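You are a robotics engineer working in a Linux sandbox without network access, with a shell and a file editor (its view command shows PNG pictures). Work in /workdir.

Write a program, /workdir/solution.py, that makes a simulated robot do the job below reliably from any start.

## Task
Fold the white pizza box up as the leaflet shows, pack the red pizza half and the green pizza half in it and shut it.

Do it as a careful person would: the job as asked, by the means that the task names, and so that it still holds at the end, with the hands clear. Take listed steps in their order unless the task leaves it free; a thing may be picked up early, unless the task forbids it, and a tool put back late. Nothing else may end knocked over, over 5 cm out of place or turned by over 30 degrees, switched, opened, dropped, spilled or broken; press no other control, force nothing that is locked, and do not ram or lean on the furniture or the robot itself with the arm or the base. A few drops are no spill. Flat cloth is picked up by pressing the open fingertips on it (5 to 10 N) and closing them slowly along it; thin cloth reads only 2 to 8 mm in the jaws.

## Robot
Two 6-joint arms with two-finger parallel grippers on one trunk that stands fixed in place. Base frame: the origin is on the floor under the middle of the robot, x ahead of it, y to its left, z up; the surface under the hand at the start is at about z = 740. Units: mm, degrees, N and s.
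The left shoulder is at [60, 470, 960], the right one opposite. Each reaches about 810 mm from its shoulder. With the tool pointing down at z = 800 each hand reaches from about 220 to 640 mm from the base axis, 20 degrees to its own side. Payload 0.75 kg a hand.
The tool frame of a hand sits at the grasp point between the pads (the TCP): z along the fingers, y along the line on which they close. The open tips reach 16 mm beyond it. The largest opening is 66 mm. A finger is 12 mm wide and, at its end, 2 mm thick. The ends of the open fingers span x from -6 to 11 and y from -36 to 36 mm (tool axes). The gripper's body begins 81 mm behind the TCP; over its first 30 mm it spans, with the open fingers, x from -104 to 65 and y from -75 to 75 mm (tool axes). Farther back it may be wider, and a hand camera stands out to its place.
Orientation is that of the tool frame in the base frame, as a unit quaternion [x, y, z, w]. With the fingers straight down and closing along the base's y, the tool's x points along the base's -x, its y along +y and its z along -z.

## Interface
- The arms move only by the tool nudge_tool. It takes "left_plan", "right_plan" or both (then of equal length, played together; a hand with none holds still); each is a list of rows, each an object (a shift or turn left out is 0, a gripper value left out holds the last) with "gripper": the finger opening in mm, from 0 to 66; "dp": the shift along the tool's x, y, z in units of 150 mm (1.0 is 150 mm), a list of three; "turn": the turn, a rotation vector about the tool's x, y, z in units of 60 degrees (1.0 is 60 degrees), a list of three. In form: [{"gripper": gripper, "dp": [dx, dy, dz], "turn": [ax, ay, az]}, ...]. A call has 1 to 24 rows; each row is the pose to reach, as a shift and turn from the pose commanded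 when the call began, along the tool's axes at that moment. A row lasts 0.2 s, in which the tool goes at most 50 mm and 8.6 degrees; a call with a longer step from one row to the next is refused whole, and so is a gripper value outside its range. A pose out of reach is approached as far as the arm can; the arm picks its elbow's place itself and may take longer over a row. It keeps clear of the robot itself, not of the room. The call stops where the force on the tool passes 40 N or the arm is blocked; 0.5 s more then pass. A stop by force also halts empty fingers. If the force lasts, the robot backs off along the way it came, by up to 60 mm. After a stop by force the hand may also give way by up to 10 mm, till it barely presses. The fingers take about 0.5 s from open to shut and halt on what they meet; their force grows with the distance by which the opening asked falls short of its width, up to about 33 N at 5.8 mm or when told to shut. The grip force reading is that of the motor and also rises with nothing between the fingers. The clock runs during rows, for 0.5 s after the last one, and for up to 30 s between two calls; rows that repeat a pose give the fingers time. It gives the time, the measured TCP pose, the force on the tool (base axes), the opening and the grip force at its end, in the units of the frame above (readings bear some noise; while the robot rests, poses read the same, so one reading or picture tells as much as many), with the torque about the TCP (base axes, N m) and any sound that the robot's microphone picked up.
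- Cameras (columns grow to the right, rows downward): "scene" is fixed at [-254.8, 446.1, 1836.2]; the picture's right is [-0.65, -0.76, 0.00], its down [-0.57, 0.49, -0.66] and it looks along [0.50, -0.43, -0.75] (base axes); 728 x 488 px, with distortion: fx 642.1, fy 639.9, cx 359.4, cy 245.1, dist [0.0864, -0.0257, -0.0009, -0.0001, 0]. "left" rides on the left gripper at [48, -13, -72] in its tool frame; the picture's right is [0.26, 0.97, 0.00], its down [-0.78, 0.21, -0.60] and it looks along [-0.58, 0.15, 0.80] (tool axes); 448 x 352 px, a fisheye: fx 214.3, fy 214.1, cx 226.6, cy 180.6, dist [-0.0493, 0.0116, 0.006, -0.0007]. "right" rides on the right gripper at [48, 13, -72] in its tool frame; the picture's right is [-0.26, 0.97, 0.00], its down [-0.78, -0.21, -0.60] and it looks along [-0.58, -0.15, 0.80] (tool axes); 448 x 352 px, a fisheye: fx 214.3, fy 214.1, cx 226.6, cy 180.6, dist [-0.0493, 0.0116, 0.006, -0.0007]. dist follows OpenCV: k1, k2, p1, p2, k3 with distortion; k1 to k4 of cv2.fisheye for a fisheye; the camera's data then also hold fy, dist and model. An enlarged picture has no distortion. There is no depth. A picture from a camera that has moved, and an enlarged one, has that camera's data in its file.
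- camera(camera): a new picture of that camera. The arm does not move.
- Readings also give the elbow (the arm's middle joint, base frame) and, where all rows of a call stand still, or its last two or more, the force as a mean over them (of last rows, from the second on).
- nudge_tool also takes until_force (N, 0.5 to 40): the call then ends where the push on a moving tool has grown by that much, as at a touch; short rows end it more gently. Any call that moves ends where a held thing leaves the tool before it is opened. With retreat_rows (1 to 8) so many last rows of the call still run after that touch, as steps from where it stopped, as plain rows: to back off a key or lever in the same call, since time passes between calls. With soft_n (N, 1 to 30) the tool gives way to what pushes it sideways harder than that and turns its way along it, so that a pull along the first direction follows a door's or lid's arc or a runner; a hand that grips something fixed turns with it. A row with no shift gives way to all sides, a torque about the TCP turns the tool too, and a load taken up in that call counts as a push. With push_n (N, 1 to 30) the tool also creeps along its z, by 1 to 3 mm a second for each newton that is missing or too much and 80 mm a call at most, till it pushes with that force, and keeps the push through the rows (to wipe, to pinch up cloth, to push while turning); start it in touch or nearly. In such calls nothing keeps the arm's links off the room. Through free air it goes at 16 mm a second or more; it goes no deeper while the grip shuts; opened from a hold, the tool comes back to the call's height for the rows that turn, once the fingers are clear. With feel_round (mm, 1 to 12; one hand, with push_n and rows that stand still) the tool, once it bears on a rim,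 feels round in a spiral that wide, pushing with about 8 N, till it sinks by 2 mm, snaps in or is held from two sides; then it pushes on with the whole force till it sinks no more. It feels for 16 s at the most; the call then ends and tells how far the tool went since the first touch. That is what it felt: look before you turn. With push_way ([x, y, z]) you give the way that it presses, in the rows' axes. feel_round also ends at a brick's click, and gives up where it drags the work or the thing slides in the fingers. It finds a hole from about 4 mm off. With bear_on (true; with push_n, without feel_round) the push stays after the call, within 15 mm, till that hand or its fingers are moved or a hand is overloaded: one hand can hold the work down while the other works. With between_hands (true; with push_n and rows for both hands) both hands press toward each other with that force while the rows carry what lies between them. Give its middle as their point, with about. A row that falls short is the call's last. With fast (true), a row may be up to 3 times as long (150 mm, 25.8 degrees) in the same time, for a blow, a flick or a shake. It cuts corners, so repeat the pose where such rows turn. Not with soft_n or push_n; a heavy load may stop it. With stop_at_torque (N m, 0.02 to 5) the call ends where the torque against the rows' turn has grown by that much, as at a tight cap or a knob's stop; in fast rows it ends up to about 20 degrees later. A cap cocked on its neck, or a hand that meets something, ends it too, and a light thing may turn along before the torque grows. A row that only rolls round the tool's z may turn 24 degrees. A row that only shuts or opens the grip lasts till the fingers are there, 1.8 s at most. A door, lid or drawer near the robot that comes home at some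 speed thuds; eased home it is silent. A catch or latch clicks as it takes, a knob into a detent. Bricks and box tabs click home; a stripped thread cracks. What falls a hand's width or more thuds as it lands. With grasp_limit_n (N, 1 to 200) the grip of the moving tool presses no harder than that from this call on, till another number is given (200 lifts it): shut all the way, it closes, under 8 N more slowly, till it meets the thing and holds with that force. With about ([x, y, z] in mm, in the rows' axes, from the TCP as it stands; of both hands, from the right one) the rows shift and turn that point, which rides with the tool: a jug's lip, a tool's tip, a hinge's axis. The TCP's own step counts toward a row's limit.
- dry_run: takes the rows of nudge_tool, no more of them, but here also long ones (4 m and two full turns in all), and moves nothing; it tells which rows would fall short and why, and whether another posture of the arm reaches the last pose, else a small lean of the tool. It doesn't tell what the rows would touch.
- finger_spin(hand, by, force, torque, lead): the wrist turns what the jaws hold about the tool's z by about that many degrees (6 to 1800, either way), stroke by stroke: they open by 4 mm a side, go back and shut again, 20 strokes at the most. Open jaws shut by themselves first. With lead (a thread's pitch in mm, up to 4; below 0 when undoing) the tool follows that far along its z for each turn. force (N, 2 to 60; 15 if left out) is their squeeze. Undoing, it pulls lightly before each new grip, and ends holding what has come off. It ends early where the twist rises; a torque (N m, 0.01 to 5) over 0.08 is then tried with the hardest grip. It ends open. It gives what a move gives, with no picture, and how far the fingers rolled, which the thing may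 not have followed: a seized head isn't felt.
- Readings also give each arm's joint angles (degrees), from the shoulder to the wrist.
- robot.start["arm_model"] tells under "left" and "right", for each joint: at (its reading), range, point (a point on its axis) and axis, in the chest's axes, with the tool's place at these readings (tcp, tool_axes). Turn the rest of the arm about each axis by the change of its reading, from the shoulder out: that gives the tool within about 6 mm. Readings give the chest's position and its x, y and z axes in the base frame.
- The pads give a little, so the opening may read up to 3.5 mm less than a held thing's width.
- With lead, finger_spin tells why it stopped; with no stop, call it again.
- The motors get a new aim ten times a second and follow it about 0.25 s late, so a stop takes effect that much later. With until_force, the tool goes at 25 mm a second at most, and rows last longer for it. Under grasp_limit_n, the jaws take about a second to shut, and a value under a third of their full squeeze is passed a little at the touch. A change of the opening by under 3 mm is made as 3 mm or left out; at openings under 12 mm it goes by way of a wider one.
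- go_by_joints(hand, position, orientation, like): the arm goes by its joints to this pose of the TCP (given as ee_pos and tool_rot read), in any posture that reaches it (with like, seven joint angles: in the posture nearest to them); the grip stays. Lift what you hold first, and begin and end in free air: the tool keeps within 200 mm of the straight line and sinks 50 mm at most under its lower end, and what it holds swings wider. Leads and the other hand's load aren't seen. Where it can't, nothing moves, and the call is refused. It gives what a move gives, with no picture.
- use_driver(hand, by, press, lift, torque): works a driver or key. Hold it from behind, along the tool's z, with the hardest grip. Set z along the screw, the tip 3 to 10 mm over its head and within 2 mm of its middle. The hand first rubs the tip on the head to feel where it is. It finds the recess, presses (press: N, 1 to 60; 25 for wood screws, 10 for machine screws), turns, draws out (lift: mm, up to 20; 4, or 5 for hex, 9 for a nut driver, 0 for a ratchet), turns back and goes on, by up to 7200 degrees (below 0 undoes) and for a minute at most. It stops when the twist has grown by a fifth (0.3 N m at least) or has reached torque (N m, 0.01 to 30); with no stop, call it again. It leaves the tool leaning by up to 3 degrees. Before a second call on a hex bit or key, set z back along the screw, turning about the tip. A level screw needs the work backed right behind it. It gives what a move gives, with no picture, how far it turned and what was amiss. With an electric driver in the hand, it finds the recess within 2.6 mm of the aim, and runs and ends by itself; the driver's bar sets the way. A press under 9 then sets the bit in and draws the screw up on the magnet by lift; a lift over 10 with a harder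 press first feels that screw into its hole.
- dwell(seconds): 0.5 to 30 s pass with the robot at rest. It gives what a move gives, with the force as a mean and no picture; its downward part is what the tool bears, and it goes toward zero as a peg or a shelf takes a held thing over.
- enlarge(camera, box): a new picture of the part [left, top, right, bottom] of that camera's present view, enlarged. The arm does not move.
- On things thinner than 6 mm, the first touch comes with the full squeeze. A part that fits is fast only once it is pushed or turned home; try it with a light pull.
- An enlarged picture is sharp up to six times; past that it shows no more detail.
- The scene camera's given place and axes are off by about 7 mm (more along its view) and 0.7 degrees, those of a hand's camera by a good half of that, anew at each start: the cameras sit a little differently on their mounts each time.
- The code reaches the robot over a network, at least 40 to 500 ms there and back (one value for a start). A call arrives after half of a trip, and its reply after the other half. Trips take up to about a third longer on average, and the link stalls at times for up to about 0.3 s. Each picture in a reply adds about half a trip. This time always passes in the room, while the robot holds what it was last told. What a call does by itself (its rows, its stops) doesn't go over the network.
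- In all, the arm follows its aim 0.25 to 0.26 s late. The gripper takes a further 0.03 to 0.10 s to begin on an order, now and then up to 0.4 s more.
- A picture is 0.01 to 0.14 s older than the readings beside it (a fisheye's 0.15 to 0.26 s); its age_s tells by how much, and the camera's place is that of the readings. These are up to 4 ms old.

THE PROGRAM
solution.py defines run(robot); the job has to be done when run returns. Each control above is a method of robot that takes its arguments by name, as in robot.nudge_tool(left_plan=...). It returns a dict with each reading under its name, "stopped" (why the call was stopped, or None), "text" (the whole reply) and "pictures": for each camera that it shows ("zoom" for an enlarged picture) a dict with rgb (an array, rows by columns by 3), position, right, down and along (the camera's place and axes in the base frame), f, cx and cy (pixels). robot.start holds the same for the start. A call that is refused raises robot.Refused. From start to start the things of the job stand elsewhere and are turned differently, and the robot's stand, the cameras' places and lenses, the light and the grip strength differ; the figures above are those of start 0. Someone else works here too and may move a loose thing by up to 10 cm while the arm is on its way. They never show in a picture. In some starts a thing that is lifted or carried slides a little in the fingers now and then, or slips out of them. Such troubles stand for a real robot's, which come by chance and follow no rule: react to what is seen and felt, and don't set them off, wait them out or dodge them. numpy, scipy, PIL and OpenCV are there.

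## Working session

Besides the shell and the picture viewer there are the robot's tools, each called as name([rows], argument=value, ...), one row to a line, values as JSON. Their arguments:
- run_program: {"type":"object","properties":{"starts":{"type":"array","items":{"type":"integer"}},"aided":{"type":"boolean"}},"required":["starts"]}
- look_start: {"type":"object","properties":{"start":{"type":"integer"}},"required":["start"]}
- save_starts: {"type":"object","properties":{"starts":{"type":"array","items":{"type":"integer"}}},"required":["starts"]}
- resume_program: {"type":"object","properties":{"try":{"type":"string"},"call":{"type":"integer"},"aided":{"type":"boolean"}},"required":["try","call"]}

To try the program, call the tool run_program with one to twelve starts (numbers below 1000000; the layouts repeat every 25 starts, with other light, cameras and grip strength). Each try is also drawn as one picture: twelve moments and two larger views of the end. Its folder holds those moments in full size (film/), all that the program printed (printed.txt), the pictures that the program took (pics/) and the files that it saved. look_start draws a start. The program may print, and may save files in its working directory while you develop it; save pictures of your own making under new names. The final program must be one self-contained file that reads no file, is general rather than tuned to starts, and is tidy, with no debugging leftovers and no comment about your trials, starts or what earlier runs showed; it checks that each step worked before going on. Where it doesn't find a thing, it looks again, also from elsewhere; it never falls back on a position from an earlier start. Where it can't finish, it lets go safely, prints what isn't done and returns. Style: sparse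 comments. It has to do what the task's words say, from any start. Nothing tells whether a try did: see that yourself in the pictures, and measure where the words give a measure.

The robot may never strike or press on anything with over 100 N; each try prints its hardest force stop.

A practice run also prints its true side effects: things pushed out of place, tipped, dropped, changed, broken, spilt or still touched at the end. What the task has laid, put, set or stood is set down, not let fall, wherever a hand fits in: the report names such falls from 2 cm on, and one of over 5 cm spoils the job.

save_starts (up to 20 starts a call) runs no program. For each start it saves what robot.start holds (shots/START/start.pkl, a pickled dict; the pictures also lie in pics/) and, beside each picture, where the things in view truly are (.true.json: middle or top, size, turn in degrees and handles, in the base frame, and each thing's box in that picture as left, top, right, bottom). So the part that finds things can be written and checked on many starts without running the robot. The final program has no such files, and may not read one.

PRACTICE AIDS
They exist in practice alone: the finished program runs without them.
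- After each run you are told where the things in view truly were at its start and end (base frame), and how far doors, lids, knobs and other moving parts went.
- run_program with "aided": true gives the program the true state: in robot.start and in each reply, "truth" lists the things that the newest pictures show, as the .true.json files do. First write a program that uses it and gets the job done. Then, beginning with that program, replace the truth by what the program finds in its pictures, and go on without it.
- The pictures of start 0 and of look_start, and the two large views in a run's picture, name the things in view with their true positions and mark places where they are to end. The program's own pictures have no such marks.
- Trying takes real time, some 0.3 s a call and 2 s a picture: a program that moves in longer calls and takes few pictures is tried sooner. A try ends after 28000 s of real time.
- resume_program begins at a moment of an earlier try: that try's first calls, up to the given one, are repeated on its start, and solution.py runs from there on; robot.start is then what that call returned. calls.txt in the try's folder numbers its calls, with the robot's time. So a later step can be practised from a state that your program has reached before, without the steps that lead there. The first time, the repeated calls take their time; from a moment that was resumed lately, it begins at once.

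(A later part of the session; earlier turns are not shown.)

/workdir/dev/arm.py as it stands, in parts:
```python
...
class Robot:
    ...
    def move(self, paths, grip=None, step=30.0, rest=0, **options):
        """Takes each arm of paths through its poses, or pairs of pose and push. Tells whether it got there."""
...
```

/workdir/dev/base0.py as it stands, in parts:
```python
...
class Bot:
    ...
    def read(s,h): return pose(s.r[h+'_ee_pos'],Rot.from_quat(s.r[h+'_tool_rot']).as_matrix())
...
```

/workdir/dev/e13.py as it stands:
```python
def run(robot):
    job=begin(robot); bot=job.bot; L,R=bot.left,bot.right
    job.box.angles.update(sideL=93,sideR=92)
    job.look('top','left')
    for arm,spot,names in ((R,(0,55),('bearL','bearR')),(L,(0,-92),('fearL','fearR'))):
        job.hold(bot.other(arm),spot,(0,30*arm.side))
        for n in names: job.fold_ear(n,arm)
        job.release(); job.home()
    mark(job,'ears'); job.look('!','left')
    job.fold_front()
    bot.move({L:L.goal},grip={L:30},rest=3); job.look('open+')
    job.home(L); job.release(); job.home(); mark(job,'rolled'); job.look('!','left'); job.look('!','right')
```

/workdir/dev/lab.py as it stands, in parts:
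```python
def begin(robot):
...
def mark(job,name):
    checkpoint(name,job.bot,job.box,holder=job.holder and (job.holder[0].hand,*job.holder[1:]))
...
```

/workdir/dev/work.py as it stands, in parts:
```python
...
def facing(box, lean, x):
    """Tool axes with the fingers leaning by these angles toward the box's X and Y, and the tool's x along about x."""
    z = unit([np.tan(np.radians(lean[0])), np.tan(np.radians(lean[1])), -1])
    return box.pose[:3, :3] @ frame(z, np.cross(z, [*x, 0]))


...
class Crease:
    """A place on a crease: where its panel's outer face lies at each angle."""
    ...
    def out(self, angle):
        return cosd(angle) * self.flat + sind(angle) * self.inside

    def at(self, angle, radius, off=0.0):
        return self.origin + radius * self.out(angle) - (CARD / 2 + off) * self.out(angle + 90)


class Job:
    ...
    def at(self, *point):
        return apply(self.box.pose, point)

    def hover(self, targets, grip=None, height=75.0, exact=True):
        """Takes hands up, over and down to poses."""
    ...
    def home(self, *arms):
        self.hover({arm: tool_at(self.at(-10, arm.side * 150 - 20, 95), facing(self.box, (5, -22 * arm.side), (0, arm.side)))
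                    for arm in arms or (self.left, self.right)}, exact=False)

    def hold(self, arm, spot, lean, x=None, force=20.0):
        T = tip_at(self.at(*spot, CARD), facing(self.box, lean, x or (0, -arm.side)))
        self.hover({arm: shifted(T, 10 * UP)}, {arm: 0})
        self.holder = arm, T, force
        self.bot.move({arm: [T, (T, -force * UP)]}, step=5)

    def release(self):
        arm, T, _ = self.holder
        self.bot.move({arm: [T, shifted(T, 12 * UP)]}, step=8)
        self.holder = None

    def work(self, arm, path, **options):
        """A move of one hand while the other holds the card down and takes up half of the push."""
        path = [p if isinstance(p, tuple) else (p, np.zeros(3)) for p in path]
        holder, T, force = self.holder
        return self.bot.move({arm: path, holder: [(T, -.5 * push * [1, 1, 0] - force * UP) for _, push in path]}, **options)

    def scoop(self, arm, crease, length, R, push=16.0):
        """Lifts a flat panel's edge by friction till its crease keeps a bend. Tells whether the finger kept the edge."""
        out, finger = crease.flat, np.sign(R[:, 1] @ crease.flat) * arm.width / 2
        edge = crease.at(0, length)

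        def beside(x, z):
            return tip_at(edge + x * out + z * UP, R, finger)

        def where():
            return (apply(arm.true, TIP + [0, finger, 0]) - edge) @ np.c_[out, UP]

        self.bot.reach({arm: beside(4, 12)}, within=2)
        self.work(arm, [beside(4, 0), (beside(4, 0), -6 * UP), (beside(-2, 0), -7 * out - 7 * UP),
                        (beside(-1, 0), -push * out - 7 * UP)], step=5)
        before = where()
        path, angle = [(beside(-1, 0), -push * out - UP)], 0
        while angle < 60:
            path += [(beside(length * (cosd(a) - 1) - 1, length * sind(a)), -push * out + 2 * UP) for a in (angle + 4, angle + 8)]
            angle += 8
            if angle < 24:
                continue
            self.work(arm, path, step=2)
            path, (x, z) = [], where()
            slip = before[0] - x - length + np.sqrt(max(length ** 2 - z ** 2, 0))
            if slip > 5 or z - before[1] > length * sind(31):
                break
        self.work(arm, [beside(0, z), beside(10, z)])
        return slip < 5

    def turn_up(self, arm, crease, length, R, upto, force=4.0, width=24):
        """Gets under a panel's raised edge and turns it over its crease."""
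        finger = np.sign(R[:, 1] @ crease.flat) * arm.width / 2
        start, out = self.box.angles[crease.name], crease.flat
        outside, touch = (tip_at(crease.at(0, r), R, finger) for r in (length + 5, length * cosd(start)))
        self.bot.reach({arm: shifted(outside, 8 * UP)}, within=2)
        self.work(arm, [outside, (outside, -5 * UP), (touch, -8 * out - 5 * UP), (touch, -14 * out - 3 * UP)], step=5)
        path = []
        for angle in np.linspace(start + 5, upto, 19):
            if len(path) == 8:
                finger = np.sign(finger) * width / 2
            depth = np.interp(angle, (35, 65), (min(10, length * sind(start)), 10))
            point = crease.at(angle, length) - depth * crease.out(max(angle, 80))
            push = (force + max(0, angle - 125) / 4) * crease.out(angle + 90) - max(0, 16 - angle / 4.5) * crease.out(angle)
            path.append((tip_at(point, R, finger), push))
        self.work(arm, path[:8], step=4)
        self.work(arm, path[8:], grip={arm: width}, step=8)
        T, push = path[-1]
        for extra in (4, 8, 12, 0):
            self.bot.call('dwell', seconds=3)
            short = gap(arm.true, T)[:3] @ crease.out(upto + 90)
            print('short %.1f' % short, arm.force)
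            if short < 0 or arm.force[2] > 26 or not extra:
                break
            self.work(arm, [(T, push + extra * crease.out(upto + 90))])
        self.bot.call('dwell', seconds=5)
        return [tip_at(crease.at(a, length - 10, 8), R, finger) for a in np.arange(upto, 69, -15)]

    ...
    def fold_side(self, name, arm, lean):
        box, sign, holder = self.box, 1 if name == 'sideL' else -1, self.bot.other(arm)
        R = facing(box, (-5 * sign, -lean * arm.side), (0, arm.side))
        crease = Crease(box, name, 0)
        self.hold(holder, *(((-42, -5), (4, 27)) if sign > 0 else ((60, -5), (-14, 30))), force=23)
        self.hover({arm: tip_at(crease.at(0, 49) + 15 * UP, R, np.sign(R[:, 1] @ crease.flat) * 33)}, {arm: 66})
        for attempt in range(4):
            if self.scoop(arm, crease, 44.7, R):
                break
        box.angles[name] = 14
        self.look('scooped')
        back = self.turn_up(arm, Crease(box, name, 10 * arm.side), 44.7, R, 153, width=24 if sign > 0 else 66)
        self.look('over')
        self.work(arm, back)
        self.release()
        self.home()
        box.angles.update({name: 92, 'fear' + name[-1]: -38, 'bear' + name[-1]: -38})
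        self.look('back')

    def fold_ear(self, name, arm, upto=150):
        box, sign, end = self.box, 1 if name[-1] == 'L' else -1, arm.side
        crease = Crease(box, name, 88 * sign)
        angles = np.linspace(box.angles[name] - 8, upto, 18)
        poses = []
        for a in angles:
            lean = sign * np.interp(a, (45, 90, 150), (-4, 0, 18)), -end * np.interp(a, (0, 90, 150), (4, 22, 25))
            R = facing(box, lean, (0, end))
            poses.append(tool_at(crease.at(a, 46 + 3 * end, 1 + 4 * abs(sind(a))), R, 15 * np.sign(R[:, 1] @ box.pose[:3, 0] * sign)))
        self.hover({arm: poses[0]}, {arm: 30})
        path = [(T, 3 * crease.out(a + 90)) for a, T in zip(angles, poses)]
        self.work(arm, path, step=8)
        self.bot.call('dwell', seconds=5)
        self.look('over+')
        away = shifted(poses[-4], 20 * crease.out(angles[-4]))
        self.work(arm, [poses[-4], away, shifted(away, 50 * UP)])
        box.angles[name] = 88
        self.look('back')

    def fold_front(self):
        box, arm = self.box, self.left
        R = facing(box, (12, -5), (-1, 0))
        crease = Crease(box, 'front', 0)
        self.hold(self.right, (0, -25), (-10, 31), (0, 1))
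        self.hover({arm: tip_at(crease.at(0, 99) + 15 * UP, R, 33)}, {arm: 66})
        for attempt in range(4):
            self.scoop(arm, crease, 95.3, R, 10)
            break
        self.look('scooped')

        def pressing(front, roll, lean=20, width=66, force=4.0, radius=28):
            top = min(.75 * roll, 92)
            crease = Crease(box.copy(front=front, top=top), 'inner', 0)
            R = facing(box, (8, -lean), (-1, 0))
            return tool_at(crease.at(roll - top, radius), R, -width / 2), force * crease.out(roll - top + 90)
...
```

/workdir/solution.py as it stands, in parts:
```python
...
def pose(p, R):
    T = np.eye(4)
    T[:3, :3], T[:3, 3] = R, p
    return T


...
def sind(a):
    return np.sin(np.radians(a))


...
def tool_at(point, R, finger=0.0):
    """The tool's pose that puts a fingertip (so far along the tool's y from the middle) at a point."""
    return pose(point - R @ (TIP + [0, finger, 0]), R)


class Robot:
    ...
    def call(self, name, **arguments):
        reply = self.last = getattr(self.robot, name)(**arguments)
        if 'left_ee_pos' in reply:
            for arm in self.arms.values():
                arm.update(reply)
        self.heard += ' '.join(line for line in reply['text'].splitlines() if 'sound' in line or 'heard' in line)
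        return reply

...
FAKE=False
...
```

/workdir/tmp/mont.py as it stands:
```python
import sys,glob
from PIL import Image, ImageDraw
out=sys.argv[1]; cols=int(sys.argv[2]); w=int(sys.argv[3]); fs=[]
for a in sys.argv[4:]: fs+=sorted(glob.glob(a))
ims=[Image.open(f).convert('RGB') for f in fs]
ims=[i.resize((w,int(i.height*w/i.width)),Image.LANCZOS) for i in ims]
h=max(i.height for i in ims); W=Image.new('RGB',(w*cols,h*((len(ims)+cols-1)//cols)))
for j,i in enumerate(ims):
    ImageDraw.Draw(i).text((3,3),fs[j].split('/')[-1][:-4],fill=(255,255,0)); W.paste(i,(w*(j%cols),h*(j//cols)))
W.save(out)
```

```bash
cd /workdir && python3 - <<'E'
s=open('dev/work.py').read()
a=s.index("        angles = np.linspace(box.angles[name] - 8, upto, 18)")
b=s.index("        self.bot.call('dwell', seconds=5)\n        self.look('over+')")
s=s[:a]+'''        angles = np.r_[np.linspace(box.angles[name] - 8, 72, 10), np.linspace(88, upto, 7)]
        poses = []
        for a in angles:
            lean = sign * np.interp(a, (45, 90, 150), (-4, 0, 18)), -end * np.interp(a, (0, 90, 150), (4, 22, 25))
            R = facing(box, lean, (0, end))
            finger = (15 if a < 80 else 6) * np.sign(R[:, 1] @ box.pose[:3, 0] * sign)
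            poses.append(tool_at(crease.at(a, 45 + 3 * end, 1 + 4 * abs(sind(a))), R, finger))
        self.hover({arm: poses[0]}, {arm: 30})
        path = [(T, 3 * crease.out(a + 90)) for a, T in zip(angles, poses)]
        self.work(arm, path[:10], step=8)
        self.work(arm, path[10:], grip={arm: 12}, step=8)
'''+s[b:]
s=s.replace("poses[-4], 20 * crease.out(angles[-4])","poses[-3], 25 * crease.out(angles[-3])").replace("[poses[-4], away,","[poses[-3], away,")
s=s.replace("            if slip > 5 or z - before[1] > length * sind(31):","            print('scoop', before, angle, '%.1f %.1f slip %.1f' % (x, z, slip))\n            if slip > 7 or z - before[1] > length * sind(31):")
open('dev/work.py','w').write(s)
E
sed -i 's/^    job.fold_front()$/    job.fold_front(); return/' dev/e13.py
python3 - <<'E'
s=open('/workdir/dev/work.py').read()
s=s.replace("        self.look('scooped')\n\n        def pressing","        self.look('scooped')\n        if box.angles['top'] < 3 and not FAKE: return\n\n        def pressing")
open('/workdir/dev/work.py','w').write(s)
E
./mk @036/sides work dbg lab e13 && python3 fake.py; grep -n "scoop" runs/030*/printed.txt; grep -n -A22 "def scoop" runs/030*/solution.py
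```

```text
036_start9 [['114', '205.1', 's', 'dwell']]
mark ears
mark front
  ** fold_front:921<run:1028 gap 6 rail-cam
  ** fold_front:921<run:1028 gap 5 rail-cam
2:scoop [-1.2  0.6] 24 -18.8 46.3 slip 5.6
3:scoop [-2.8  1.2] 24 -21.2 45.1 slip 7.1
4:scoop [-3.3  0.6] 24 -22.9 45.6 slip 8.0
5:scoop [-4.2  1. ] 24 -24.9 44.6 slip 9.6
6:scooped | box [-0.1 -2. ] -0 front=3.6 top=9.2 
775:    def scoop(self, arm, crease, length, R, push=16.0):
776-        """Lifts a flat panel's edge by friction till its crease keeps a bend. Tells whether the finger kept the edge."""
777-        out, finger = crease.flat, np.sign(R[:, 1] @ crease.flat) * arm.width / 2
778-        edge = crease.at(0, length)
779-
780-        def beside(x, z):
781-            return tip_at(edge + x * out + z * UP, R, finger)
782-
783-        def where():
784-            return (apply(arm.true, TIP + [0, finger, 0]) - edge) @ np.c_[out, UP]
785-
786-        self.bot.reach({arm: beside(4, 12)}, within=2)
787-        self.work(arm, [beside(4, 0), (beside(4, 0), -6 * UP), (beside(-2, 0), -7 * out - 7 * UP),
788-                        (beside(-1, 0), -push * out - 7 * UP)], step=5)
789-        before = where()
790-        path, angle = [(beside(-1, 0), -push * out - UP)], 0
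791-        while angle < 60:
792-            path += [(beside(length * (cosd(a) - 1) - 1, length * sind(a)), -push * out + 2 * UP) for a in (angle + 4, angle + 8)]
793-            angle += 8
794-            if angle < 24:
795-                continue
796-            self.work(arm, path, step=2)
797-            path, (x, z) = [], where()
```

resume_program(try="036_start9", call=114, aided=true)

```text
start 9: the program ran to its end; ended at 371 s after 73 calls; force stops 0; side effects: pizza box is still touched; picture: runs/038_start9/film.png
truly, at the start (base frame, mm): white pizza box middle [383.0, 38.0, 741.0], turned 174.0 degrees; red pizza half middle [574.0, 71.0, 756.0], turned 92.0 degrees; white pizza box inside top [383.0, 36.0, 743.0], turned 174.0 degrees; green pizza half middle [576.0, -19.0, 756.0], turned -88.0 degrees; white pizza box lid middle [364.0, -139.0, 741.0], turned to 0.0 degrees (shut 90.0, open 0.0); white pizza box lid flap middle [355.0, -221.0, 741.0], turned to 0.0 degrees (shut 90.0, open 0.0); white pizza box left lid wing middle [452.0, -152.0, 741.0], turned to 0.0 degrees (shut 90.0, open 0.0); white pizza box right front ear middle [295.0, 142.0, 741.0], turned to -0.0 degrees (shut 90.0, open 0.0); white pizza box right lid wing middle [275.0, -132.0, 741.0], turned to 0.0 degrees (shut 90.0, open 0.0); white pizza box back wall middle [373.0, -53.0, 741.0], turned to -0.0 degrees (shut 90.0, open 0.0); white pizza box front wall middle [393.0, 129.0, 741.0], turned to -0.0 degrees (shut 90.0, open 0.0); white pizza box wall top middle [396.0, 155.0, 741.0], turned to -0.0 degrees (shut 90.0, open 0.0); white pizza box right side middle [284.0, 49.0, 741.0], turned to -0.0 degrees (shut 90.0, open 0.0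); white pizza box inner wall middle [399.0, 180.0, 741.0], turned to 0.0 degrees (shut 90.0, open 0.0); white pizza box left back ear middle [471.0, -63.0, 741.0], turned to 0.0 degrees (shut 90.0, open 0.0); white pizza box right back ear middle [275.0, -42.0, 741.0], turned to 0.0 degrees (shut 90.0, open 0.0)
truly, at the end (base frame, mm): white pizza box middle [367.0, 30.0, 741.0], turned 179.0 degrees; red pizza half middle [574.0, 71.0, 756.0], turned 92.0 degrees; white pizza box inside top [367.0, 29.0, 743.0], turned 179.0 degrees; green pizza half middle [576.0, -19.0, 756.0], turned -88.0 degrees; white pizza box right back ear middle [314.0, -33.0, 765.0], turned to 93.3 degrees (shut 90.0, open 0.0); white pizza box back wall middle [366.0, -61.0, 742.0], turned to 0.1 degrees (shut 90.0, open 0.0); white pizza box left back ear middle [416.0, -36.0, 763.0], turned to 89.7 degrees (shut 90.0, open 0.0); white pizza box inner wall middle [368.0, 174.0, 742.0], turned to -0.2 degrees (shut 90.0, open 0.0); white pizza box wall top middle [368.0, 148.0, 742.0], turned to -0.5 degrees (shut 90.0, open 0.0); white pizza box front wall middle [368.0, 122.0, 742.0], turned to 0.8 degrees (shut 90.0, open 0.0); white pizza box right side middle [289.0, 31.0, 764.0], turned to 86.6 degrees (shut 90.0, open 0.0); white pizza box left side middle [442.0, 30.0, 764.0], turned to 92.0 degrees (shut 90.0, open 0.0); white pizza box left front ear middle [415.0, 95.0, 763.0], turned to 90.7 degrees (shut 90.0, open 0.0); white pizza box right front ear middle [318.0, 95.0, 766.0], turned to 92.8 degrees (shut 90.0, open 0.0); white pizza box lid middle [365.0, -148.0, 742.0], turned to -0.1 degrees (shut 90.0, open 0.0); white pizza box right lid wing middle [276.0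, -150.0, 742.0], turned to 0.0 degrees (shut 90.0, open 0.0)
truly, parts that move: white pizza box lid turns from 90 (shut) to 0 (open) degrees: 0 at the start, -0.1 to 0.2 on the way, -0.1 at the end; white pizza box lid flap turns from 90 (shut) to 0 (open) degrees: 0 at the start, 0 to 0.1 on the way, 0.1 at the end; white pizza box left lid wing turns from 90 (shut) to 0 (open) degrees: 0 at the start, 0 to 0 on the way, 0 at the end; white pizza box right front ear turns from 90 (shut) to 0 (open) degrees: -0 at the start, -36.1 to 158.6 on the way, 92.8 at the end; white pizza box right lid wing turns from 90 (shut) to 0 (open) degrees: 0 at the start, 0 to 0 on the way, 0 at the end; white pizza box back wall turns from 90 (shut) to 0 (open) degrees: -0 at the start, -0 to 0.4 on the way, 0.1 at the end; white pizza box front wall turns from 90 (shut) to 0 (open) degrees: -0 at the start, -0 to 13.4 on the way, 0.8 at the end; white pizza box wall top turns from 90 (shut) to 0 (open) degrees: -0 at the start, -0.5 to 12.9 on the way, -0.5 at the end
top | box [0. 0.] -0  
over+ | box [ 0. -1.] -0 sideL=89.9 sideR=92.7 bearL=154.8 | l [-0.1 51.6  4.9] F[ 2.  2. 24.] w0 | r [ 50.2 -31.8  11.3] F[-6. -8.  3.] w12 
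back | box [0. 0.] -0 sideL=89.2 bearL=90.5 
over+ | box [0. 0.] -0 sideR=86.6 bearR=159.7 | l [-0.5 52.2  5.1] F[-2.  1. 16.] w0 | r [-52.7 -29.4   9.4] F[-7. -9.  3.] w12 
back | box [0. 0.] -0 bearR=93.8 
over+ | box [-0.  1.] 1 sideL=90.1 fearL=155.1 | l [45.6 25.1 13.5] F[-4.  5.  4.] w12 | r [  0.3 -88.    5.3] F[ 1. -2. 24.] w0 
back | box [0. 0.] 0 fearL=91.1 
over+ | box [0. 0.] -1 fearR=158.6 | l [-49.5  22.8  13.3] F[-6.  7.  2.] w12 | r [ -1.1 -89.    5.2] F[-5. -2. 17.] w0 
back | box [0. 0.] -0 fearR=93.1 
! | box [0. 0.] -0 sideR=86.6 fearL=90.8 fearR=92.8 bearL=90.4 bearR=93.4 
scoop [-1.1  0.5] 24 -27.5 45.5 slip 14.8
scooped | box [ 2. -1.] -0 sideL=92.0 bearL=89.7
```

```bash
cd /workdir && cat runs/030*/printed.txt; echo; cat runs/031*/printed.txt | head -40;  grep -n -A32 "def fold_front" runs/030*/solution.py
```

```text
top | box [ 1. -0.] -0  
scoop [-1.2  0.6] 24 -18.8 46.3 slip 5.6
scoop [-2.8  1.2] 24 -21.2 45.1 slip 7.1
scoop [-3.3  0.6] 24 -22.9 45.6 slip 8.0
scoop [-4.2  1. ] 24 -24.9 44.6 slip 9.6
scooped | box [-0.1 -2. ] -0 front=3.6 top=9.2 
up+ | box [0. 0.] -0 front=78.4 top=20.0 inner=7.6 fearL=84.9 fearR=85.6 | l [-1.2 70.2 85.4] F[-5.  8.  2.] w0 | r [  1.3 -20.1   5.6] F[-5. -8. 22.] w0 
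roll 30+ | box [0. 0.] -0 front=93.7 top=18.9 inner=6.4 fearL=100.4 fearR=102.5 | l [-2.2 84.1 66.4] F[-5.  6.  4.] w66 | r [  1.4 -20.    5.6] F[ 2. -2. 17.] w0 
roll 60+ | box [0. 0.] -0 front=96.6 top=34.5 inner=12.2 sideR=72.5 fearL=111.4 fearR=115.4 | l [-2.1 71.2 56.7] F[-5.  8.  5.] w66 | r [  1.5 -20.    5.6] F[ 4.  2. 17.] w0 
roll 90+ | box [0. 0.] -0 front=98.0 top=49.6 inner=15.0 sideL=74.1 fearL=123.8 fearR=125.6 | l [-1.5 65.  46.6] F[-7.  8. 14.] w66 | r [  1.9 -19.9   5.6] F[ 2.  1. 25.] w0 
roll 115+ | box [0. 0.] -0 top=50.7 inner=17.7 sideL=75.1 sideR=74.2 fearL=126.2 fearR=128.1 | l [-0.8 63.5 44.8] F[-10.  11.  30.] w66 | r [  2.2 -20.2   5.6] F[ 2.  4. 17.] w0 
shut 56+ | box [0. 0.] -0 top=52.5 inner=18.9 sideL=76.1 sideR=75.4 fearL=128.1 fearR=129.8 | l [-0.9 58.6 45.2] F[-13.  15.  26.] w55 | r [  2.2 -20.3   5.7] F[ 7.  4. 17.] w0 
shut 46+ | box [0. 0.] -0 top=54.1 sideL=76.7 sideR=76.3 fearL=129.6 fearR=130.9 | l [-0.8 53.7 46.2] F[-13.  15.  25.] w45 | r [  2.3 -20.3   5.6] F[-6. -9. 25.] w0 
shut 37+ | box [0. 0.] -0 top=55.4 fearL=131.0 fearR=132.9 | l [-0.8 49.9 47.2] F[-12.  15.  24.] w37 | r [  2.4 -20.4   5.5] F[-4. -8. 24.] w0 
shut 30+ | box [ 1. -0.] -0  | l [-0.6 48.4 49.6] F[-14.  18.  29.] w32 | r [  2.5 -20.5   5.5] F[-4. -6. 25.] w0 
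stopped: stopped in row 3 (left hand): the force on the tool passed its limit at 44 N (the readings are from after the stop); the commanded pose is now the measured one
shut 24+ | box [-0. -1.] -0 inner=17.0 sideL=75.7 fearR=136.3 | l [-0.7 48.3 51.6] F[ 0. -0.  4.] w23 | r [  1.4 -20.4   6.1] F[2. 2. 0.] w0 
shut 17+ | box [0. 0.] -0 front=98.6 inner=15.1 sideR=74.5 fearR=134.4 | l [ 1.  46.8 52.7] F[-14.  16.  28.] w15 | r [  2.7 -18.9   5.5] F[ 2.  1. 16.] w0 
shut 11+ | box [0. 0.] -0 top=56.5 fearL=133.6 fearR=135.1 | l [ 0.9 44.3 52.9] F[-12.  12.  27.] w11 | r [  2.7 -18.8   5.5] F[-3. -5. 16.] w0 
shut 5+ | box [0. 0.] -0 top=57.3 sideR=75.7 fearL=134.4 | l [ 0.8 41.8 52.7] F[-5.  0. 26.] w5 | r [  2.7 -18.7   5.5] F[-0. -2. 17.] w0 
stopped: stopped in row 2 (left hand): the force on the tool passed its limit at 50 N (the readings are from after the stop); the commanded pose is now the measured one
open+ | box [ 1. -1.] -0 front=94.7 top=59.0 inner=16.6 fearL=129.0 fearR=129.3 | l [ 1.1 50.2 53.1] F[ 1. -1.  2.] w18 | r [  3.  -19.2   5.9] F[-0.  0.  3.] w0 
! | box [0. 0.] -0 front=56.8 top=31.7 inner=8.7 sideR=75.9 fearL=78.8 fearR=81.3 bearL=73.6 bearR=79.9 
! | box [0. 0.] -0 front=56.8 top=31.7 inner=8.7 sideR=75.9 fearL=78.8 fearR=81.3 bearL=73.6 bearR=79.9 

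top | box [0. 0.] -0  
scoop [-0.2  0.1] 24 -5.1 20.7 slip -0.1
130+ | box [2. 0.] -0 sideR=122.5 | l [-24.8  24.3  33.8] F[-6.  4.  6.] w66 | r [ 50.3 -15.7   4.9] F[-6. -5. 19.] w0 
130+ | box [0. 0.] -0 sideR=131.2 | l [-21.4  27.   32.1] F[-8.  5.  4.] w66 | r [ 48.2 -15.7   5. ] F[-4. -5. 18.] w0 
   dwell 2 | box [0. 0.] -0 sideR=131.9 
   free | box [0. 0.] -0 sideR=73.7 
130+ | box [0. 0.] -0 sideR=131.7 | l [-20.7  28.9  32.5] F[-6.  6.  4.] w66 | r [ 48.1 -15.8   5. ] F[-3. -6. 21.] w0 
   dwell 4 | box [-1. -0.] -0  
   free | box [0. 0.] -0 sideR=77.6 
130+ | box [0. 0.] -0 sideR=130.6 | l [-21.1  29.2  32.2] F[-8.  4.  4.] w66 | r [ 48.9 -15.9   5. ] F[-4. -6. 21.] w0 
   dwell 10 | box [0. 0.] -0  
   free | box [0. 0.] -0 sideR=77.7 
130+ | box [0. 0.] -0 sideR=131.3 | l [-20.8  28.7  32. ] F[-8.  6.  3.] w66 | r [ 48.6 -16.1   5. ] F[-0.  0. 21.] w0 
   dwell 25 | box [0. 0.] -1 sideR=132.0 
   free | box [0. 0.] 0 sideR=78.5 
150+ | box [0. 0.] 0 sideR=144.1 fearR=-17.7 bearR=-17.7 | l [-12.3  30.9  27.9] F[-11.  12.  22.] w66 | r [ 48.9 -15.3   4.8] F[ 1. -1. 20.] w0 
   dwell 8 | box [0. 0.] 0 sideR=155.9 fearR=-63.1 bearR=-63.0 
   free | box [0. 0.] 0 sideR=92.4 fearR=-33.9 bearR=-33.9 
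165+ | box [0. 0.] 0  | l [-9.6 38.6  4.9] F[-8. 11. 14.] w66 | r [ 48.8 -15.2   4.9] F[ 3.  2. 19.] w0 
   dwell 8 | box [0. 0.] 0  
   free | box [-1. -0.] 1 tilt 1 z 743.0 sideL=1.5 sideR=71.7 fearR=-30.4 
175+ | box [0. 0.] -0 sideR=80.7 fearR=-29.5 bearR=-33.3 | l [-7.1 42.9  5. ] F[-8. 17. 29.] w66 | r [ 48.9 -15.3   4.8] F[ 7.  6. 19.] w0 
   dwell 8 | box [0. 0.] 1  
   free | box [0. 0.] 0 tilt 1 z 743.0 sideR=75.6 
back 5+ | box [0. 0.] 0 sideR=80.3 | l [-79.9  27.   38.3] F[ 8. -7. -4.] w0 | r [ 48.7 -16.1   4.9] F[-2. -1. 19.] w0 
   free | box [0. 0.] 0  
back 10+ | box [0. 0.] 0  | l [-80.1  27.4  38.4] F[ 8. -7. -4.] w0 | r [ 48.7 -16.1   4.9] F[ 3.  3. 18.] w0 
   free | box [0. 0.] 0  
back 15+ | box [0. 0.] 0 sideR=79.4 | l [-80.4  28.2  38.6] F[ 9. -7. -3.] w0 | r [ 48.6 -16.1   5. ] F[ 0. -0. 20.] w0 
   free | box [0. 0.] 0 sideR=80.6 
back 20+ | box [0. 0.] 0 sideR=77.3 | l [-81.5  29.1  37.2] F[10. -7.  1.] w0 | r [ 48.7 -15.9   5.1] F[ 1. -0. 20.] w0 
   free | box [0. 0.] 0 sideR=80.7 
back 30+ | box [0. 0.] 0 tilt 1 z 743.0 sideR=74.2 | l [-82.8  28.6  36.4] F[11. -7.  0.] w0 | r [ 48.4 -16.1   5.3] F[ 6.  7. 18.] w0 
   free | box [0. 0.] 0 sideR=80.4 
869:    def fold_front(self):
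870-        box, arm = self.box, self.left
871-        R = facing(box, (12, -5), (-1, 0))
872-        crease = Crease(box, 'front', 0)
873-        self.hold(self.right, (0, -25), (-10, 31), (0, 1))
874-        self.hover({arm: tip_at(crease.at(0, 99) + 15 * UP, R, 33)}, {arm: 66})
875-        for attempt in range(4):
876-            if self.scoop(arm, crease, 95.3, R, 13):
877-                break
878-        self.look('scooped')
879-
880-        def pressing(front, roll, lean=20, width=66, force=4.0, radius=28):
881-            crease = Crease(box.copy(front=front, top=roll / 2), 'inner', 0)
882-            R = facing(box, (8, -lean), (-1, 0))
883-            return tool_at(crease.at(roll / 2, radius), R, -width / 2), force * crease.out(roll / 2 + 90)
884-
885-        R = facing(box, (8, -33), (-1, 0))
886-        self.hover({arm: tip_at(crease.at(0, 105) + 2 * UP, R)}, {arm: 0}, height=30)
887-        self.work(arm, [tip_at(crease.at(0, 90) + 2 * UP, R)] + [pressing(a, 0, 33 - a / 7, 0, 2, 32) for a in range(10, 91, 10)], step=8)
888-        self.look('up+')
889-        for width in range(11, 67, 11):
890-            self.work(arm, [pressing(90, 0, 20, width, 2, 32)], grip={arm: width}, step=3)
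891-        mark(self, 'front')
892-        for roll in (30, 60, 90, 115):
893-            self.work(arm, [pressing(90, roll - 15), pressing(90, roll)], step=6)
894-            self.look('roll %d+' % roll)
895-        for roll, lean, width in ((115, 20, 56), (115, 20, 46), (115, 20, 37), (135, 12, 30), (150, 7, 24), (165, 3, 17), (180, 0, 11), (180, 0, 5)):
896-            self.work(arm, [pressing(90, roll, lean, max(width, 10), 3 * (width > 35))], grip={arm: width}, step=3, rest=2)
897-            self.look('shut %d+' % width, 'left' if width in (37, 17, 5) else None)
898-
899-
900-import pickle
901-np.set_printoptions(precision=1, suppress=True, linewidth=220)
```

```bash
cd /workdir && python3 - <<'E'
s=open('/workdir/dev/work.py').read()
s=s.replace("self.scoop(arm, crease, 95.3, R, 10)","self.scoop(arm, Crease(box, 'top', 0), 50.3, R, 17, 40)")
s=s.replace("def scoop(self, arm, crease, length, R, push=16.0):","def scoop(self, arm, crease, length, R, push=16.0, upto=31):")
s=s.replace("if slip > 7 or z - before[1] > length * sind(31):","if slip > 7 or z - before[1] > length * sind(upto):")
s=s.replace("self.hold(self.right, (0, -25), (-10, 31), (0, 1))","self.hold(self.right, (0, -25), (-10, 31), (0, 1), 23)")
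open('/workdir/dev/work.py','w').write(s)
E
cat > dev/e13.py <<'E'
def run(robot):
    job=begin(robot); bot=job.bot; L,R=bot.left,bot.right
    job.look('top','left')
    job.fold_front()
    bot.move({L:L.goal},grip={L:30},rest=3); job.look('open+')
    job.home(L); job.release(); job.home(); mark(job,'rolled'); job.look('!','left'); job.look('!','right')
E
./mk @038/ears work dbg lab e13 && python3 fake.py
```

```text
038_start9 [['172', '339.2', 's', 'dwell']]
mark front
  ** fold_front:921<run:1022 gap 6 rail-cam
  ** fold_front:921<run:1022 gap 5 rail-cam
  ** run:1023 gap 5 rail-cam
mark rolled
```

resume_program(try="038_start9", call=172, aided=true)

```text
start 9: the program ran to its end; ended at 394 s after 30 calls; force stops 1, the hardest at 40 N; side effects: none; picture: runs/039_start9/film.png
truly, at the start (base frame, mm): white pizza box middle [383.0, 38.0, 741.0], turned 174.0 degrees; red pizza half middle [574.0, 71.0, 756.0], turned 92.0 degrees; white pizza box inside top [383.0, 36.0, 743.0], turned 174.0 degrees; green pizza half middle [576.0, -19.0, 756.0], turned -88.0 degrees; white pizza box lid middle [364.0, -139.0, 741.0], turned to 0.0 degrees (shut 90.0, open 0.0); white pizza box lid flap middle [355.0, -221.0, 741.0], turned to 0.0 degrees (shut 90.0, open 0.0); white pizza box left lid wing middle [452.0, -152.0, 741.0], turned to 0.0 degrees (shut 90.0, open 0.0); white pizza box right front ear middle [295.0, 142.0, 741.0], turned to -0.0 degrees (shut 90.0, open 0.0); white pizza box right lid wing middle [275.0, -132.0, 741.0], turned to 0.0 degrees (shut 90.0, open 0.0); white pizza box back wall middle [373.0, -53.0, 741.0], turned to -0.0 degrees (shut 90.0, open 0.0); white pizza box front wall middle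 [393.0, 129.0, 741.0], turned to -0.0 degrees (shut 90.0, open 0.0); white pizza box wall top middle [396.0, 155.0, 741.0], turned to -0.0 degrees (shut 90.0, open 0.0); white pizza box right side middle [284.0, 49.0, 741.0], turned to -0.0 degrees (shut 90.0, open 0.0); white pizza box inner wall middle [399.0, 180.0, 741.0], turned to 0.0 degrees (shut 90.0, open 0.0); white pizza box left back ear middle [471.0, -63.0, 741.0], turned to 0.0 degrees (shut 90.0, open 0.0); white pizza box right back ear middle [275.0, -42.0, 741.0], turned to 0.0 degrees (shut 90.0, open 0.0)
truly, at the end (base frame, mm): white pizza box middle [369.0, 30.0, 742.0], turned 180.0 degrees; red pizza half middle [574.0, 71.0, 756.0], turned 92.0 degrees; white pizza box inside top [369.0, 28.0, 743.0], turned 180.0 degrees; green pizza half middle [576.0, -19.0, 756.0], turned -88.0 degrees; white pizza box inner wall middle [369.0, 173.0, 742.0], turned to -0.0 degrees (shut 90.0, open 0.0); white pizza box wall top middle [369.0, 147.0, 742.0], turned to 0.1 degrees (shut 90.0, open 0.0); white pizza box lid middle [369.0, -149.0, 741.0], turned to 0.0 degrees (shut 90.0, open 0.0); white pizza box right front ear middle [319.0, 94.0, 766.0], turned to 92.7 degrees (shut 90.0, open 0.0); white pizza box front wall middle [369.0, 121.0, 742.0], turned to 0.0 degrees (shut 90.0, open 0.0); white pizza box left front ear middle [417.0, 95.0, 764.0], turned to 90.7 degrees (shut 90.0, open 0.0); white pizza box back wall middle [369.0, -62.0, 741.0], turned to -0.0 degrees (shut 90.0, open 0.0); white pizza box right lid wing middle [280.0, -151.0, 742.0], turned to 0.0 degrees (shut 90.0, open 0.0); white pizza box lid flap middle [369.0, -230.0, 742.0], turned to 0.1 degrees (shut 90.0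, open 0.0); white pizza box right back ear middle [316.0, -34.0, 766.0], turned to 93.4 degrees (shut 90.0, open 0.0); white pizza box left lid wing middle [457.0, -151.0, 742.0], turned to 0.0 degrees (shut 90.0, open 0.0); white pizza box left back ear middle [420.0, -36.0, 764.0], turned to 90.4 degrees (shut 90.0, open 0.0)
truly, parts that move: white pizza box lid turns from 90 (shut) to 0 (open) degrees: 0 at the start, -0.1 to 0.2 on the way, 0 at the end; white pizza box lid flap turns from 90 (shut) to 0 (open) degrees: 0 at the start, 0 to 0.1 on the way, 0.1 at the end; white pizza box left lid wing turns from 90 (shut) to 0 (open) degrees: 0 at the start, 0 to 0 on the way, 0 at the end; white pizza box right front ear turns from 90 (shut) to 0 (open) degrees: -0 at the start, -36.1 to 158.6 on the way, 92.7 at the end; white pizza box right lid wing turns from 90 (shut) to 0 (open) degrees: 0 at the start, 0 to 0 on the way, 0 at the end; white pizza box back wall turns from 90 (shut) to 0 (open) degrees: -0 at the start, -0 to 0.4 on the way, -0 at the end; white pizza box front wall turns from 90 (shut) to 0 (open) degrees: -0 at the start, -0 to -0 on the way, 0 at the end; white pizza box wall top turns from 90 (shut) to 0 (open) degrees: -0 at the start, -0 to 0.1 on the way, 0.1 at the end
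top | box [0. 0.] -0  
stopped: stopped in row 8 (right hand): the force on the tool passed its limit at 40 N (the readings are from after the stop); the commanded pose is now the measured one
scoop [2.1 0.4] 24 -36.2 41.5 slip 16.4
scooped | box [ 3.  -0.9] 1 sideL=90.7 sideR=85.1 
open+ | box [0. 0.] 0  | l [  6.9 141.1  54.9] F[-4.  6.  3.] w30 | r [ -8.6 -17.2   5.5] F[ 0.  2. 20.] w0 
! | box [1. 0.] -0 fearL=90.7 fearR=92.7 bearL=90.4 bearR=93.4 
! | box [0. 0.] 0 fearL=90.7 fearR=92.7 bearL=90.4 bearR=93.4
```

```bash
cd /workdir && tail -32 runs/039_start9/calls.txt | cut -c1-150 && grep -n "def work" -A6 dev/work.py
```

```text
171 338.1 s nudge_tool
172 339.2 s dwell
173 339.3 s camera
174 340.2 s nudge_tool
175 345.7 s nudge_tool
176 348.7 s nudge_tool
177 349.9 s nudge_tool
178 350.8 s nudge_tool
179 351.6 s nudge_tool
180 352.5 s nudge_tool
181 355.0 s nudge_tool
182 355.8 s nudge_tool
183 360.4 s nudge_tool
184 361.5 s nudge_tool
185 362.3 s nudge_tool
186 363.1 s nudge_tool
187 364.0 s nudge_tool
188 364.8 s nudge_tool
189 365.8 s nudge_tool
190 367.9 s nudge_tool
191 372.3 s nudge_tool
192 374.2 s nudge_tool
193 375.6 s nudge_tool
194 376.4 s nudge_tool
195 380.9 s nudge_tool
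196 383.3 s nudge_tool
197 384.4 s nudge_tool
198 389.9 s nudge_tool
199 392.9 s nudge_tool
200 394.0 s dwell
201 394.1 s camera
202 394.3 s camera
86:    def work(self, arm, path, **options):
87-        """A move of one hand while the other holds the card down and takes up half of the push."""
88-        path = [p if isinstance(p, tuple) else (p, np.zeros(3)) for p in path]
89-        holder, T, force = self.holder
90-        return self.bot.move({arm: path, holder: [(T, -.5 * push * [1, 1, 0] - force * UP) for _, push in path]}, **options)
91-
92-    def scoop(self, arm, crease, length, R, push=16.0, upto=31):
```

```bash
cd /workdir && sed -i "s/self.hold(self.right, (0, -25), (-10, 31), (0, 1), 23)/self.hold(self.right, (0, -25), (-10, 31), (0, 1), 18)/; s/Crease(box, 'top', 0), 50.3, R, 17, 40)/Crease(box, 'top', 0), 50.3, R, 16, 40)/" dev/work.py && ./mk @038/ears work dbg lab e13
```

```text
038_start9 [['172', '339.2', 's', 'dwell']]
```

resume_program(try="038_start9", call=172, aided=true)

```text
start 9: the program ran to its end; ended at 431 s after 57 calls; force stops 0; side effects: none; picture: runs/040_start9/film.png
truly, at the start (base frame, mm): white pizza box middle [383.0, 38.0, 741.0], turned 174.0 degrees; red pizza half middle [574.0, 71.0, 756.0], turned 92.0 degrees; white pizza box inside top [383.0, 36.0, 743.0], turned 174.0 degrees; green pizza half middle [576.0, -19.0, 756.0], turned -88.0 degrees; white pizza box lid middle [364.0, -139.0, 741.0], turned to 0.0 degrees (shut 90.0, open 0.0); white pizza box lid flap middle [355.0, -221.0, 741.0], turned to 0.0 degrees (shut 90.0, open 0.0); white pizza box left lid wing middle [452.0, -152.0, 741.0], turned to 0.0 degrees (shut 90.0, open 0.0); white pizza box right front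 ear middle [295.0, 142.0, 741.0], turned to -0.0 degrees (shut 90.0, open 0.0); white pizza box right lid wing middle [275.0, -132.0, 741.0], turned to 0.0 degrees (shut 90.0, open 0.0); white pizza box back wall middle [373.0, -53.0, 741.0], turned to -0.0 degrees (shut 90.0, open 0.0); white pizza box front wall middle [393.0, 129.0, 741.0], turned to -0.0 degrees (shut 90.0, open 0.0); white pizza box wall top middle [396.0, 155.0, 741.0], turned to -0.0 degrees (shut 90.0, open 0.0); white pizza box right side middle [284.0, 49.0, 741.0], turned to -0.0 degrees (shut 90.0, open 0.0); white pizza box inner wall middle [399.0, 180.0, 741.0], turned to 0.0 degrees (shut 90.0, open 0.0); white pizza box left back ear middle [471.0, -63.0, 741.0], turned to 0.0 degrees (shut 90.0, open 0.0); white pizza box right back ear middle [275.0, -42.0, 741.0], turned to 0.0 degrees (shut 90.0, open 0.0)
truly, at the end (base frame, mm): white pizza box middle [370.0, 27.0, 742.0], turned 178.0 degrees; red pizza half middle [574.0, 71.0, 756.0], turned 92.0 degrees; green pizza half middle [576.0, -19.0, 756.0], turned -88.0 degrees; white pizza box inner wall middle [373.0, 105.0, 797.0], turned to 33.8 degrees (shut 90.0, open 0.0); white pizza box wall top middle [374.0, 123.0, 780.0], turned to 56.7 degrees (shut 90.0, open 0.0); white pizza box front wall middle [373.0, 110.0, 759.0], turned to 50.3 degrees (shut 90.0, open 0.0); white pizza box right front ear middle [325.0, 95.0, 764.0], turned to 89.3 degrees (shut 90.0, open 0.0); white pizza box lid middle [363.0, -151.0, 742.0], turned to -0.0 degrees (shut 90.0, open 0.0); white pizza box left front ear middle [420.0, 91.0, 763.0], turned to 89.5 degrees (shut 90.0, open 0.0); white pizza box back wall middle [366.0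, -65.0, 742.0], turned to 0.0 degrees (shut 90.0, open 0.0); white pizza box right lid wing middle [274.0, -151.0, 742.0], turned to 0.0 degrees (shut 90.0, open 0.0); white pizza box right back ear middle [316.0, -35.0, 764.0], turned to 93.3 degrees (shut 90.0, open 0.0); white pizza box lid flap middle [359.0, -233.0, 742.0], turned to 0.0 degrees (shut 90.0, open 0.0); white pizza box left back ear middle [418.0, -42.0, 763.0], turned to 88.8 degrees (shut 90.0, open 0.0); white pizza box left lid wing middle [451.0, -158.0, 742.0], turned to 0.0 degrees (shut 90.0, open 0.0); white pizza box right side middle [294.0, 30.0, 764.0], turned to 90.4 degrees (shut 90.0, open 0.0)
truly, parts that move: white pizza box lid turns from 90 (shut) to 0 (open) degrees: 0 at the start, -0.1 to 0.1 on the way, -0 at the end; white pizza box lid flap turns from 90 (shut) to 0 (open) degrees: 0 at the start, 0 to 0.1 on the way, 0 at the end; white pizza box left lid wing turns from 90 (shut) to 0 (open) degrees: 0 at the start, 0 to 0 on the way, 0 at the end; white pizza box right front ear turns from 90 (shut) to 0 (open) degrees: -0 at the start, -0 to 93.1 on the way, 89.3 at the end; white pizza box right lid wing turns from 90 (shut) to 0 (open) degrees: 0 at the start, 0 to 0 on the way, 0 at the end; white pizza box back wall turns from 90 (shut) to 0 (open) degrees: -0 at the start, -0 to 1.3 on the way, 0 at the end; white pizza box front wall turns from 90 (shut) to 0 (open) degrees: -0 at the start, -0 to 90.6 on the way, 50.3 at the end; white pizza box wall top turns from 90 (shut) to 0 (open) degrees: -0 at the start, -0 to 98.1 on the way, 56.7 at the end
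-0.3
scoop [-1.1  0.5] 32 -19.0 37.7 slip 0.9
scooped | box [ 2. -1.] -0 top=8.4 inner=7.1 sideL=92.0 bearL=91.7 
up+ | box [0. 0.] -0 front=71.8 top=21.7 inner=18.2 bearL=91.0 | l [-0.3 71.2 85.2] F[-5.  7.  1.] w0 | r [ -3.4 -19.7   5.7] F[-1. -2. 17.] w0 
roll 30+ | box [0. 0.] -0 front=90.6 top=19.2 inner=15.4 | l [-1.9 82.5 66.8] F[-5.  8.  4.] w66 | r [ -3.4 -19.7   5.6] F[ 3.  3. 12.] w0 
roll 60+ | box [0. 0.] -0 top=37.3 inner=23.9 | l [-1.8 70.7 55.4] F[-5.  5.  6.] w66 | r [ -3.5 -19.7   5.7] F[ 4.  4. 15.] w0 
roll 90+ | box [0. 0.] -0 top=66.6 | l [-1.9 64.6 38.3] F[-4.  3.  6.] w66 | r [ -3.4 -19.7   5.6] F[-2.  1. 16.] w0 
roll 115+ | box [0. 0.] -0 front=88.4 top=96.2 sideR=90.0 fearR=91.0 | l [-1.6 68.5 22.1] F[-0. -3.  6.] w66 | r [ -3.4 -19.7   5.6] F[-1. -1. 19.] w0 
shut 56+ | box [0. 0.] -0 front=87.5 top=97.2 inner=21.9 fearL=89.5 fearR=89.5 | l [-1.3 64.4 24.6] F[-2.  3.  0.] w56 | r [ -3.3 -19.6   5.5] F[-4. -4. 22.] w0 
shut 46+ | box [0. 0.] -0 inner=20.9 | l [-1.  59.7 26.5] F[-5.  4.  6.] w46 | r [ -3.3 -19.6   5.5] F[-5. -4. 21.] w0 
shut 37+ | box [0. 0.] -0  | l [-0.5 55.6 28.2] F[-4.  6.  5.] w38 | r [ -3.4 -19.7   5.6] F[-3. -3. 19.] w0 
shut 30+ | box [0. 0.] -0 top=98.1 inner=31.3 | l [ 0.1 55.7 26.2] F[-7.  7.  7.] w30 | r [ -3.3 -19.7   5.6] F[-0. -1. 17.] w0 
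stopped: stopped in row 2 (left hand): the held thing left the tool; the commanded pose is now the measured one
shut 24+ | box [ 0. -1.] -0 inner=44.3 | l [ 0.5 57.9 24.9] F[-1.  1.  1.] w25 | r [ -3.2 -20.    5.8] F[ 0. -1.  1.] w0 
stopped: stopped in row 4 (left hand): the held thing left the tool; the commanded pose is now the measured one
shut 17+ | box [ 2. -2.] -1 tilt 1 z 743.0 top=96.9 inner=61.4 back=1.3 | l [ 2.8 59.7 27.4] F[-1.  0. -0.] w16 | r [ -2.  -19.3   7. ] F[ 1. -1.  2.] w0 
  !! close 1 rail cam
shut 11+ | box [1. 0.] 0 tilt 1 z 742.0 inner=62.0 | l [ 1.8 61.4 27.2] F[-7.  8.  1.] w16 | r [ -2.8 -17.5   6.3] F[-2. -3. 13.] w0 
  !! close 0 rail cam
shut 5+ | box [0. 0.] 0 tilt 1 z 742.0  | l [ 0.8 61.4 27. ] F[-3.  3.  1.] w16 | r [ -3.8 -17.7   6.2] F[-1. -1. 14.] w0 
  !! close 0 rail cam
open+ | box [0. 0.] 0 front=87.8 top=92.4 inner=49.7 bearL=88.8 | l [ 1.2 60.9 27.2] F[-5.  2.  4.] w30 | r [ -4.3 -18.1   5.7] F[-2. -1. 13.] w0 
! | box [0. 0.] 0 front=50.3 top=56.7 inner=33.8 sideR=90.4 fearL=89.5 fearR=89.3 bearL=88.8 bearR=93.3 
! | box [0. 0.] 0 front=50.3 top=56.7 inner=33.8 sideR=90.4 fearL=89.5 fearR=89.3 bearL=88.8 bearR=93.3
```

```bash
cd /workdir && ls runs/040*/pics | grep png; python3 tmp/mont.py tmp/m.png 3 560 'runs/040_start9/pics/*_left.png' 'runs/040_start9/pics/*_right.png'
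```

```text
217_left.png
258_left.png
263_left.png
266_left.png
276_left.png
277_right.png
```

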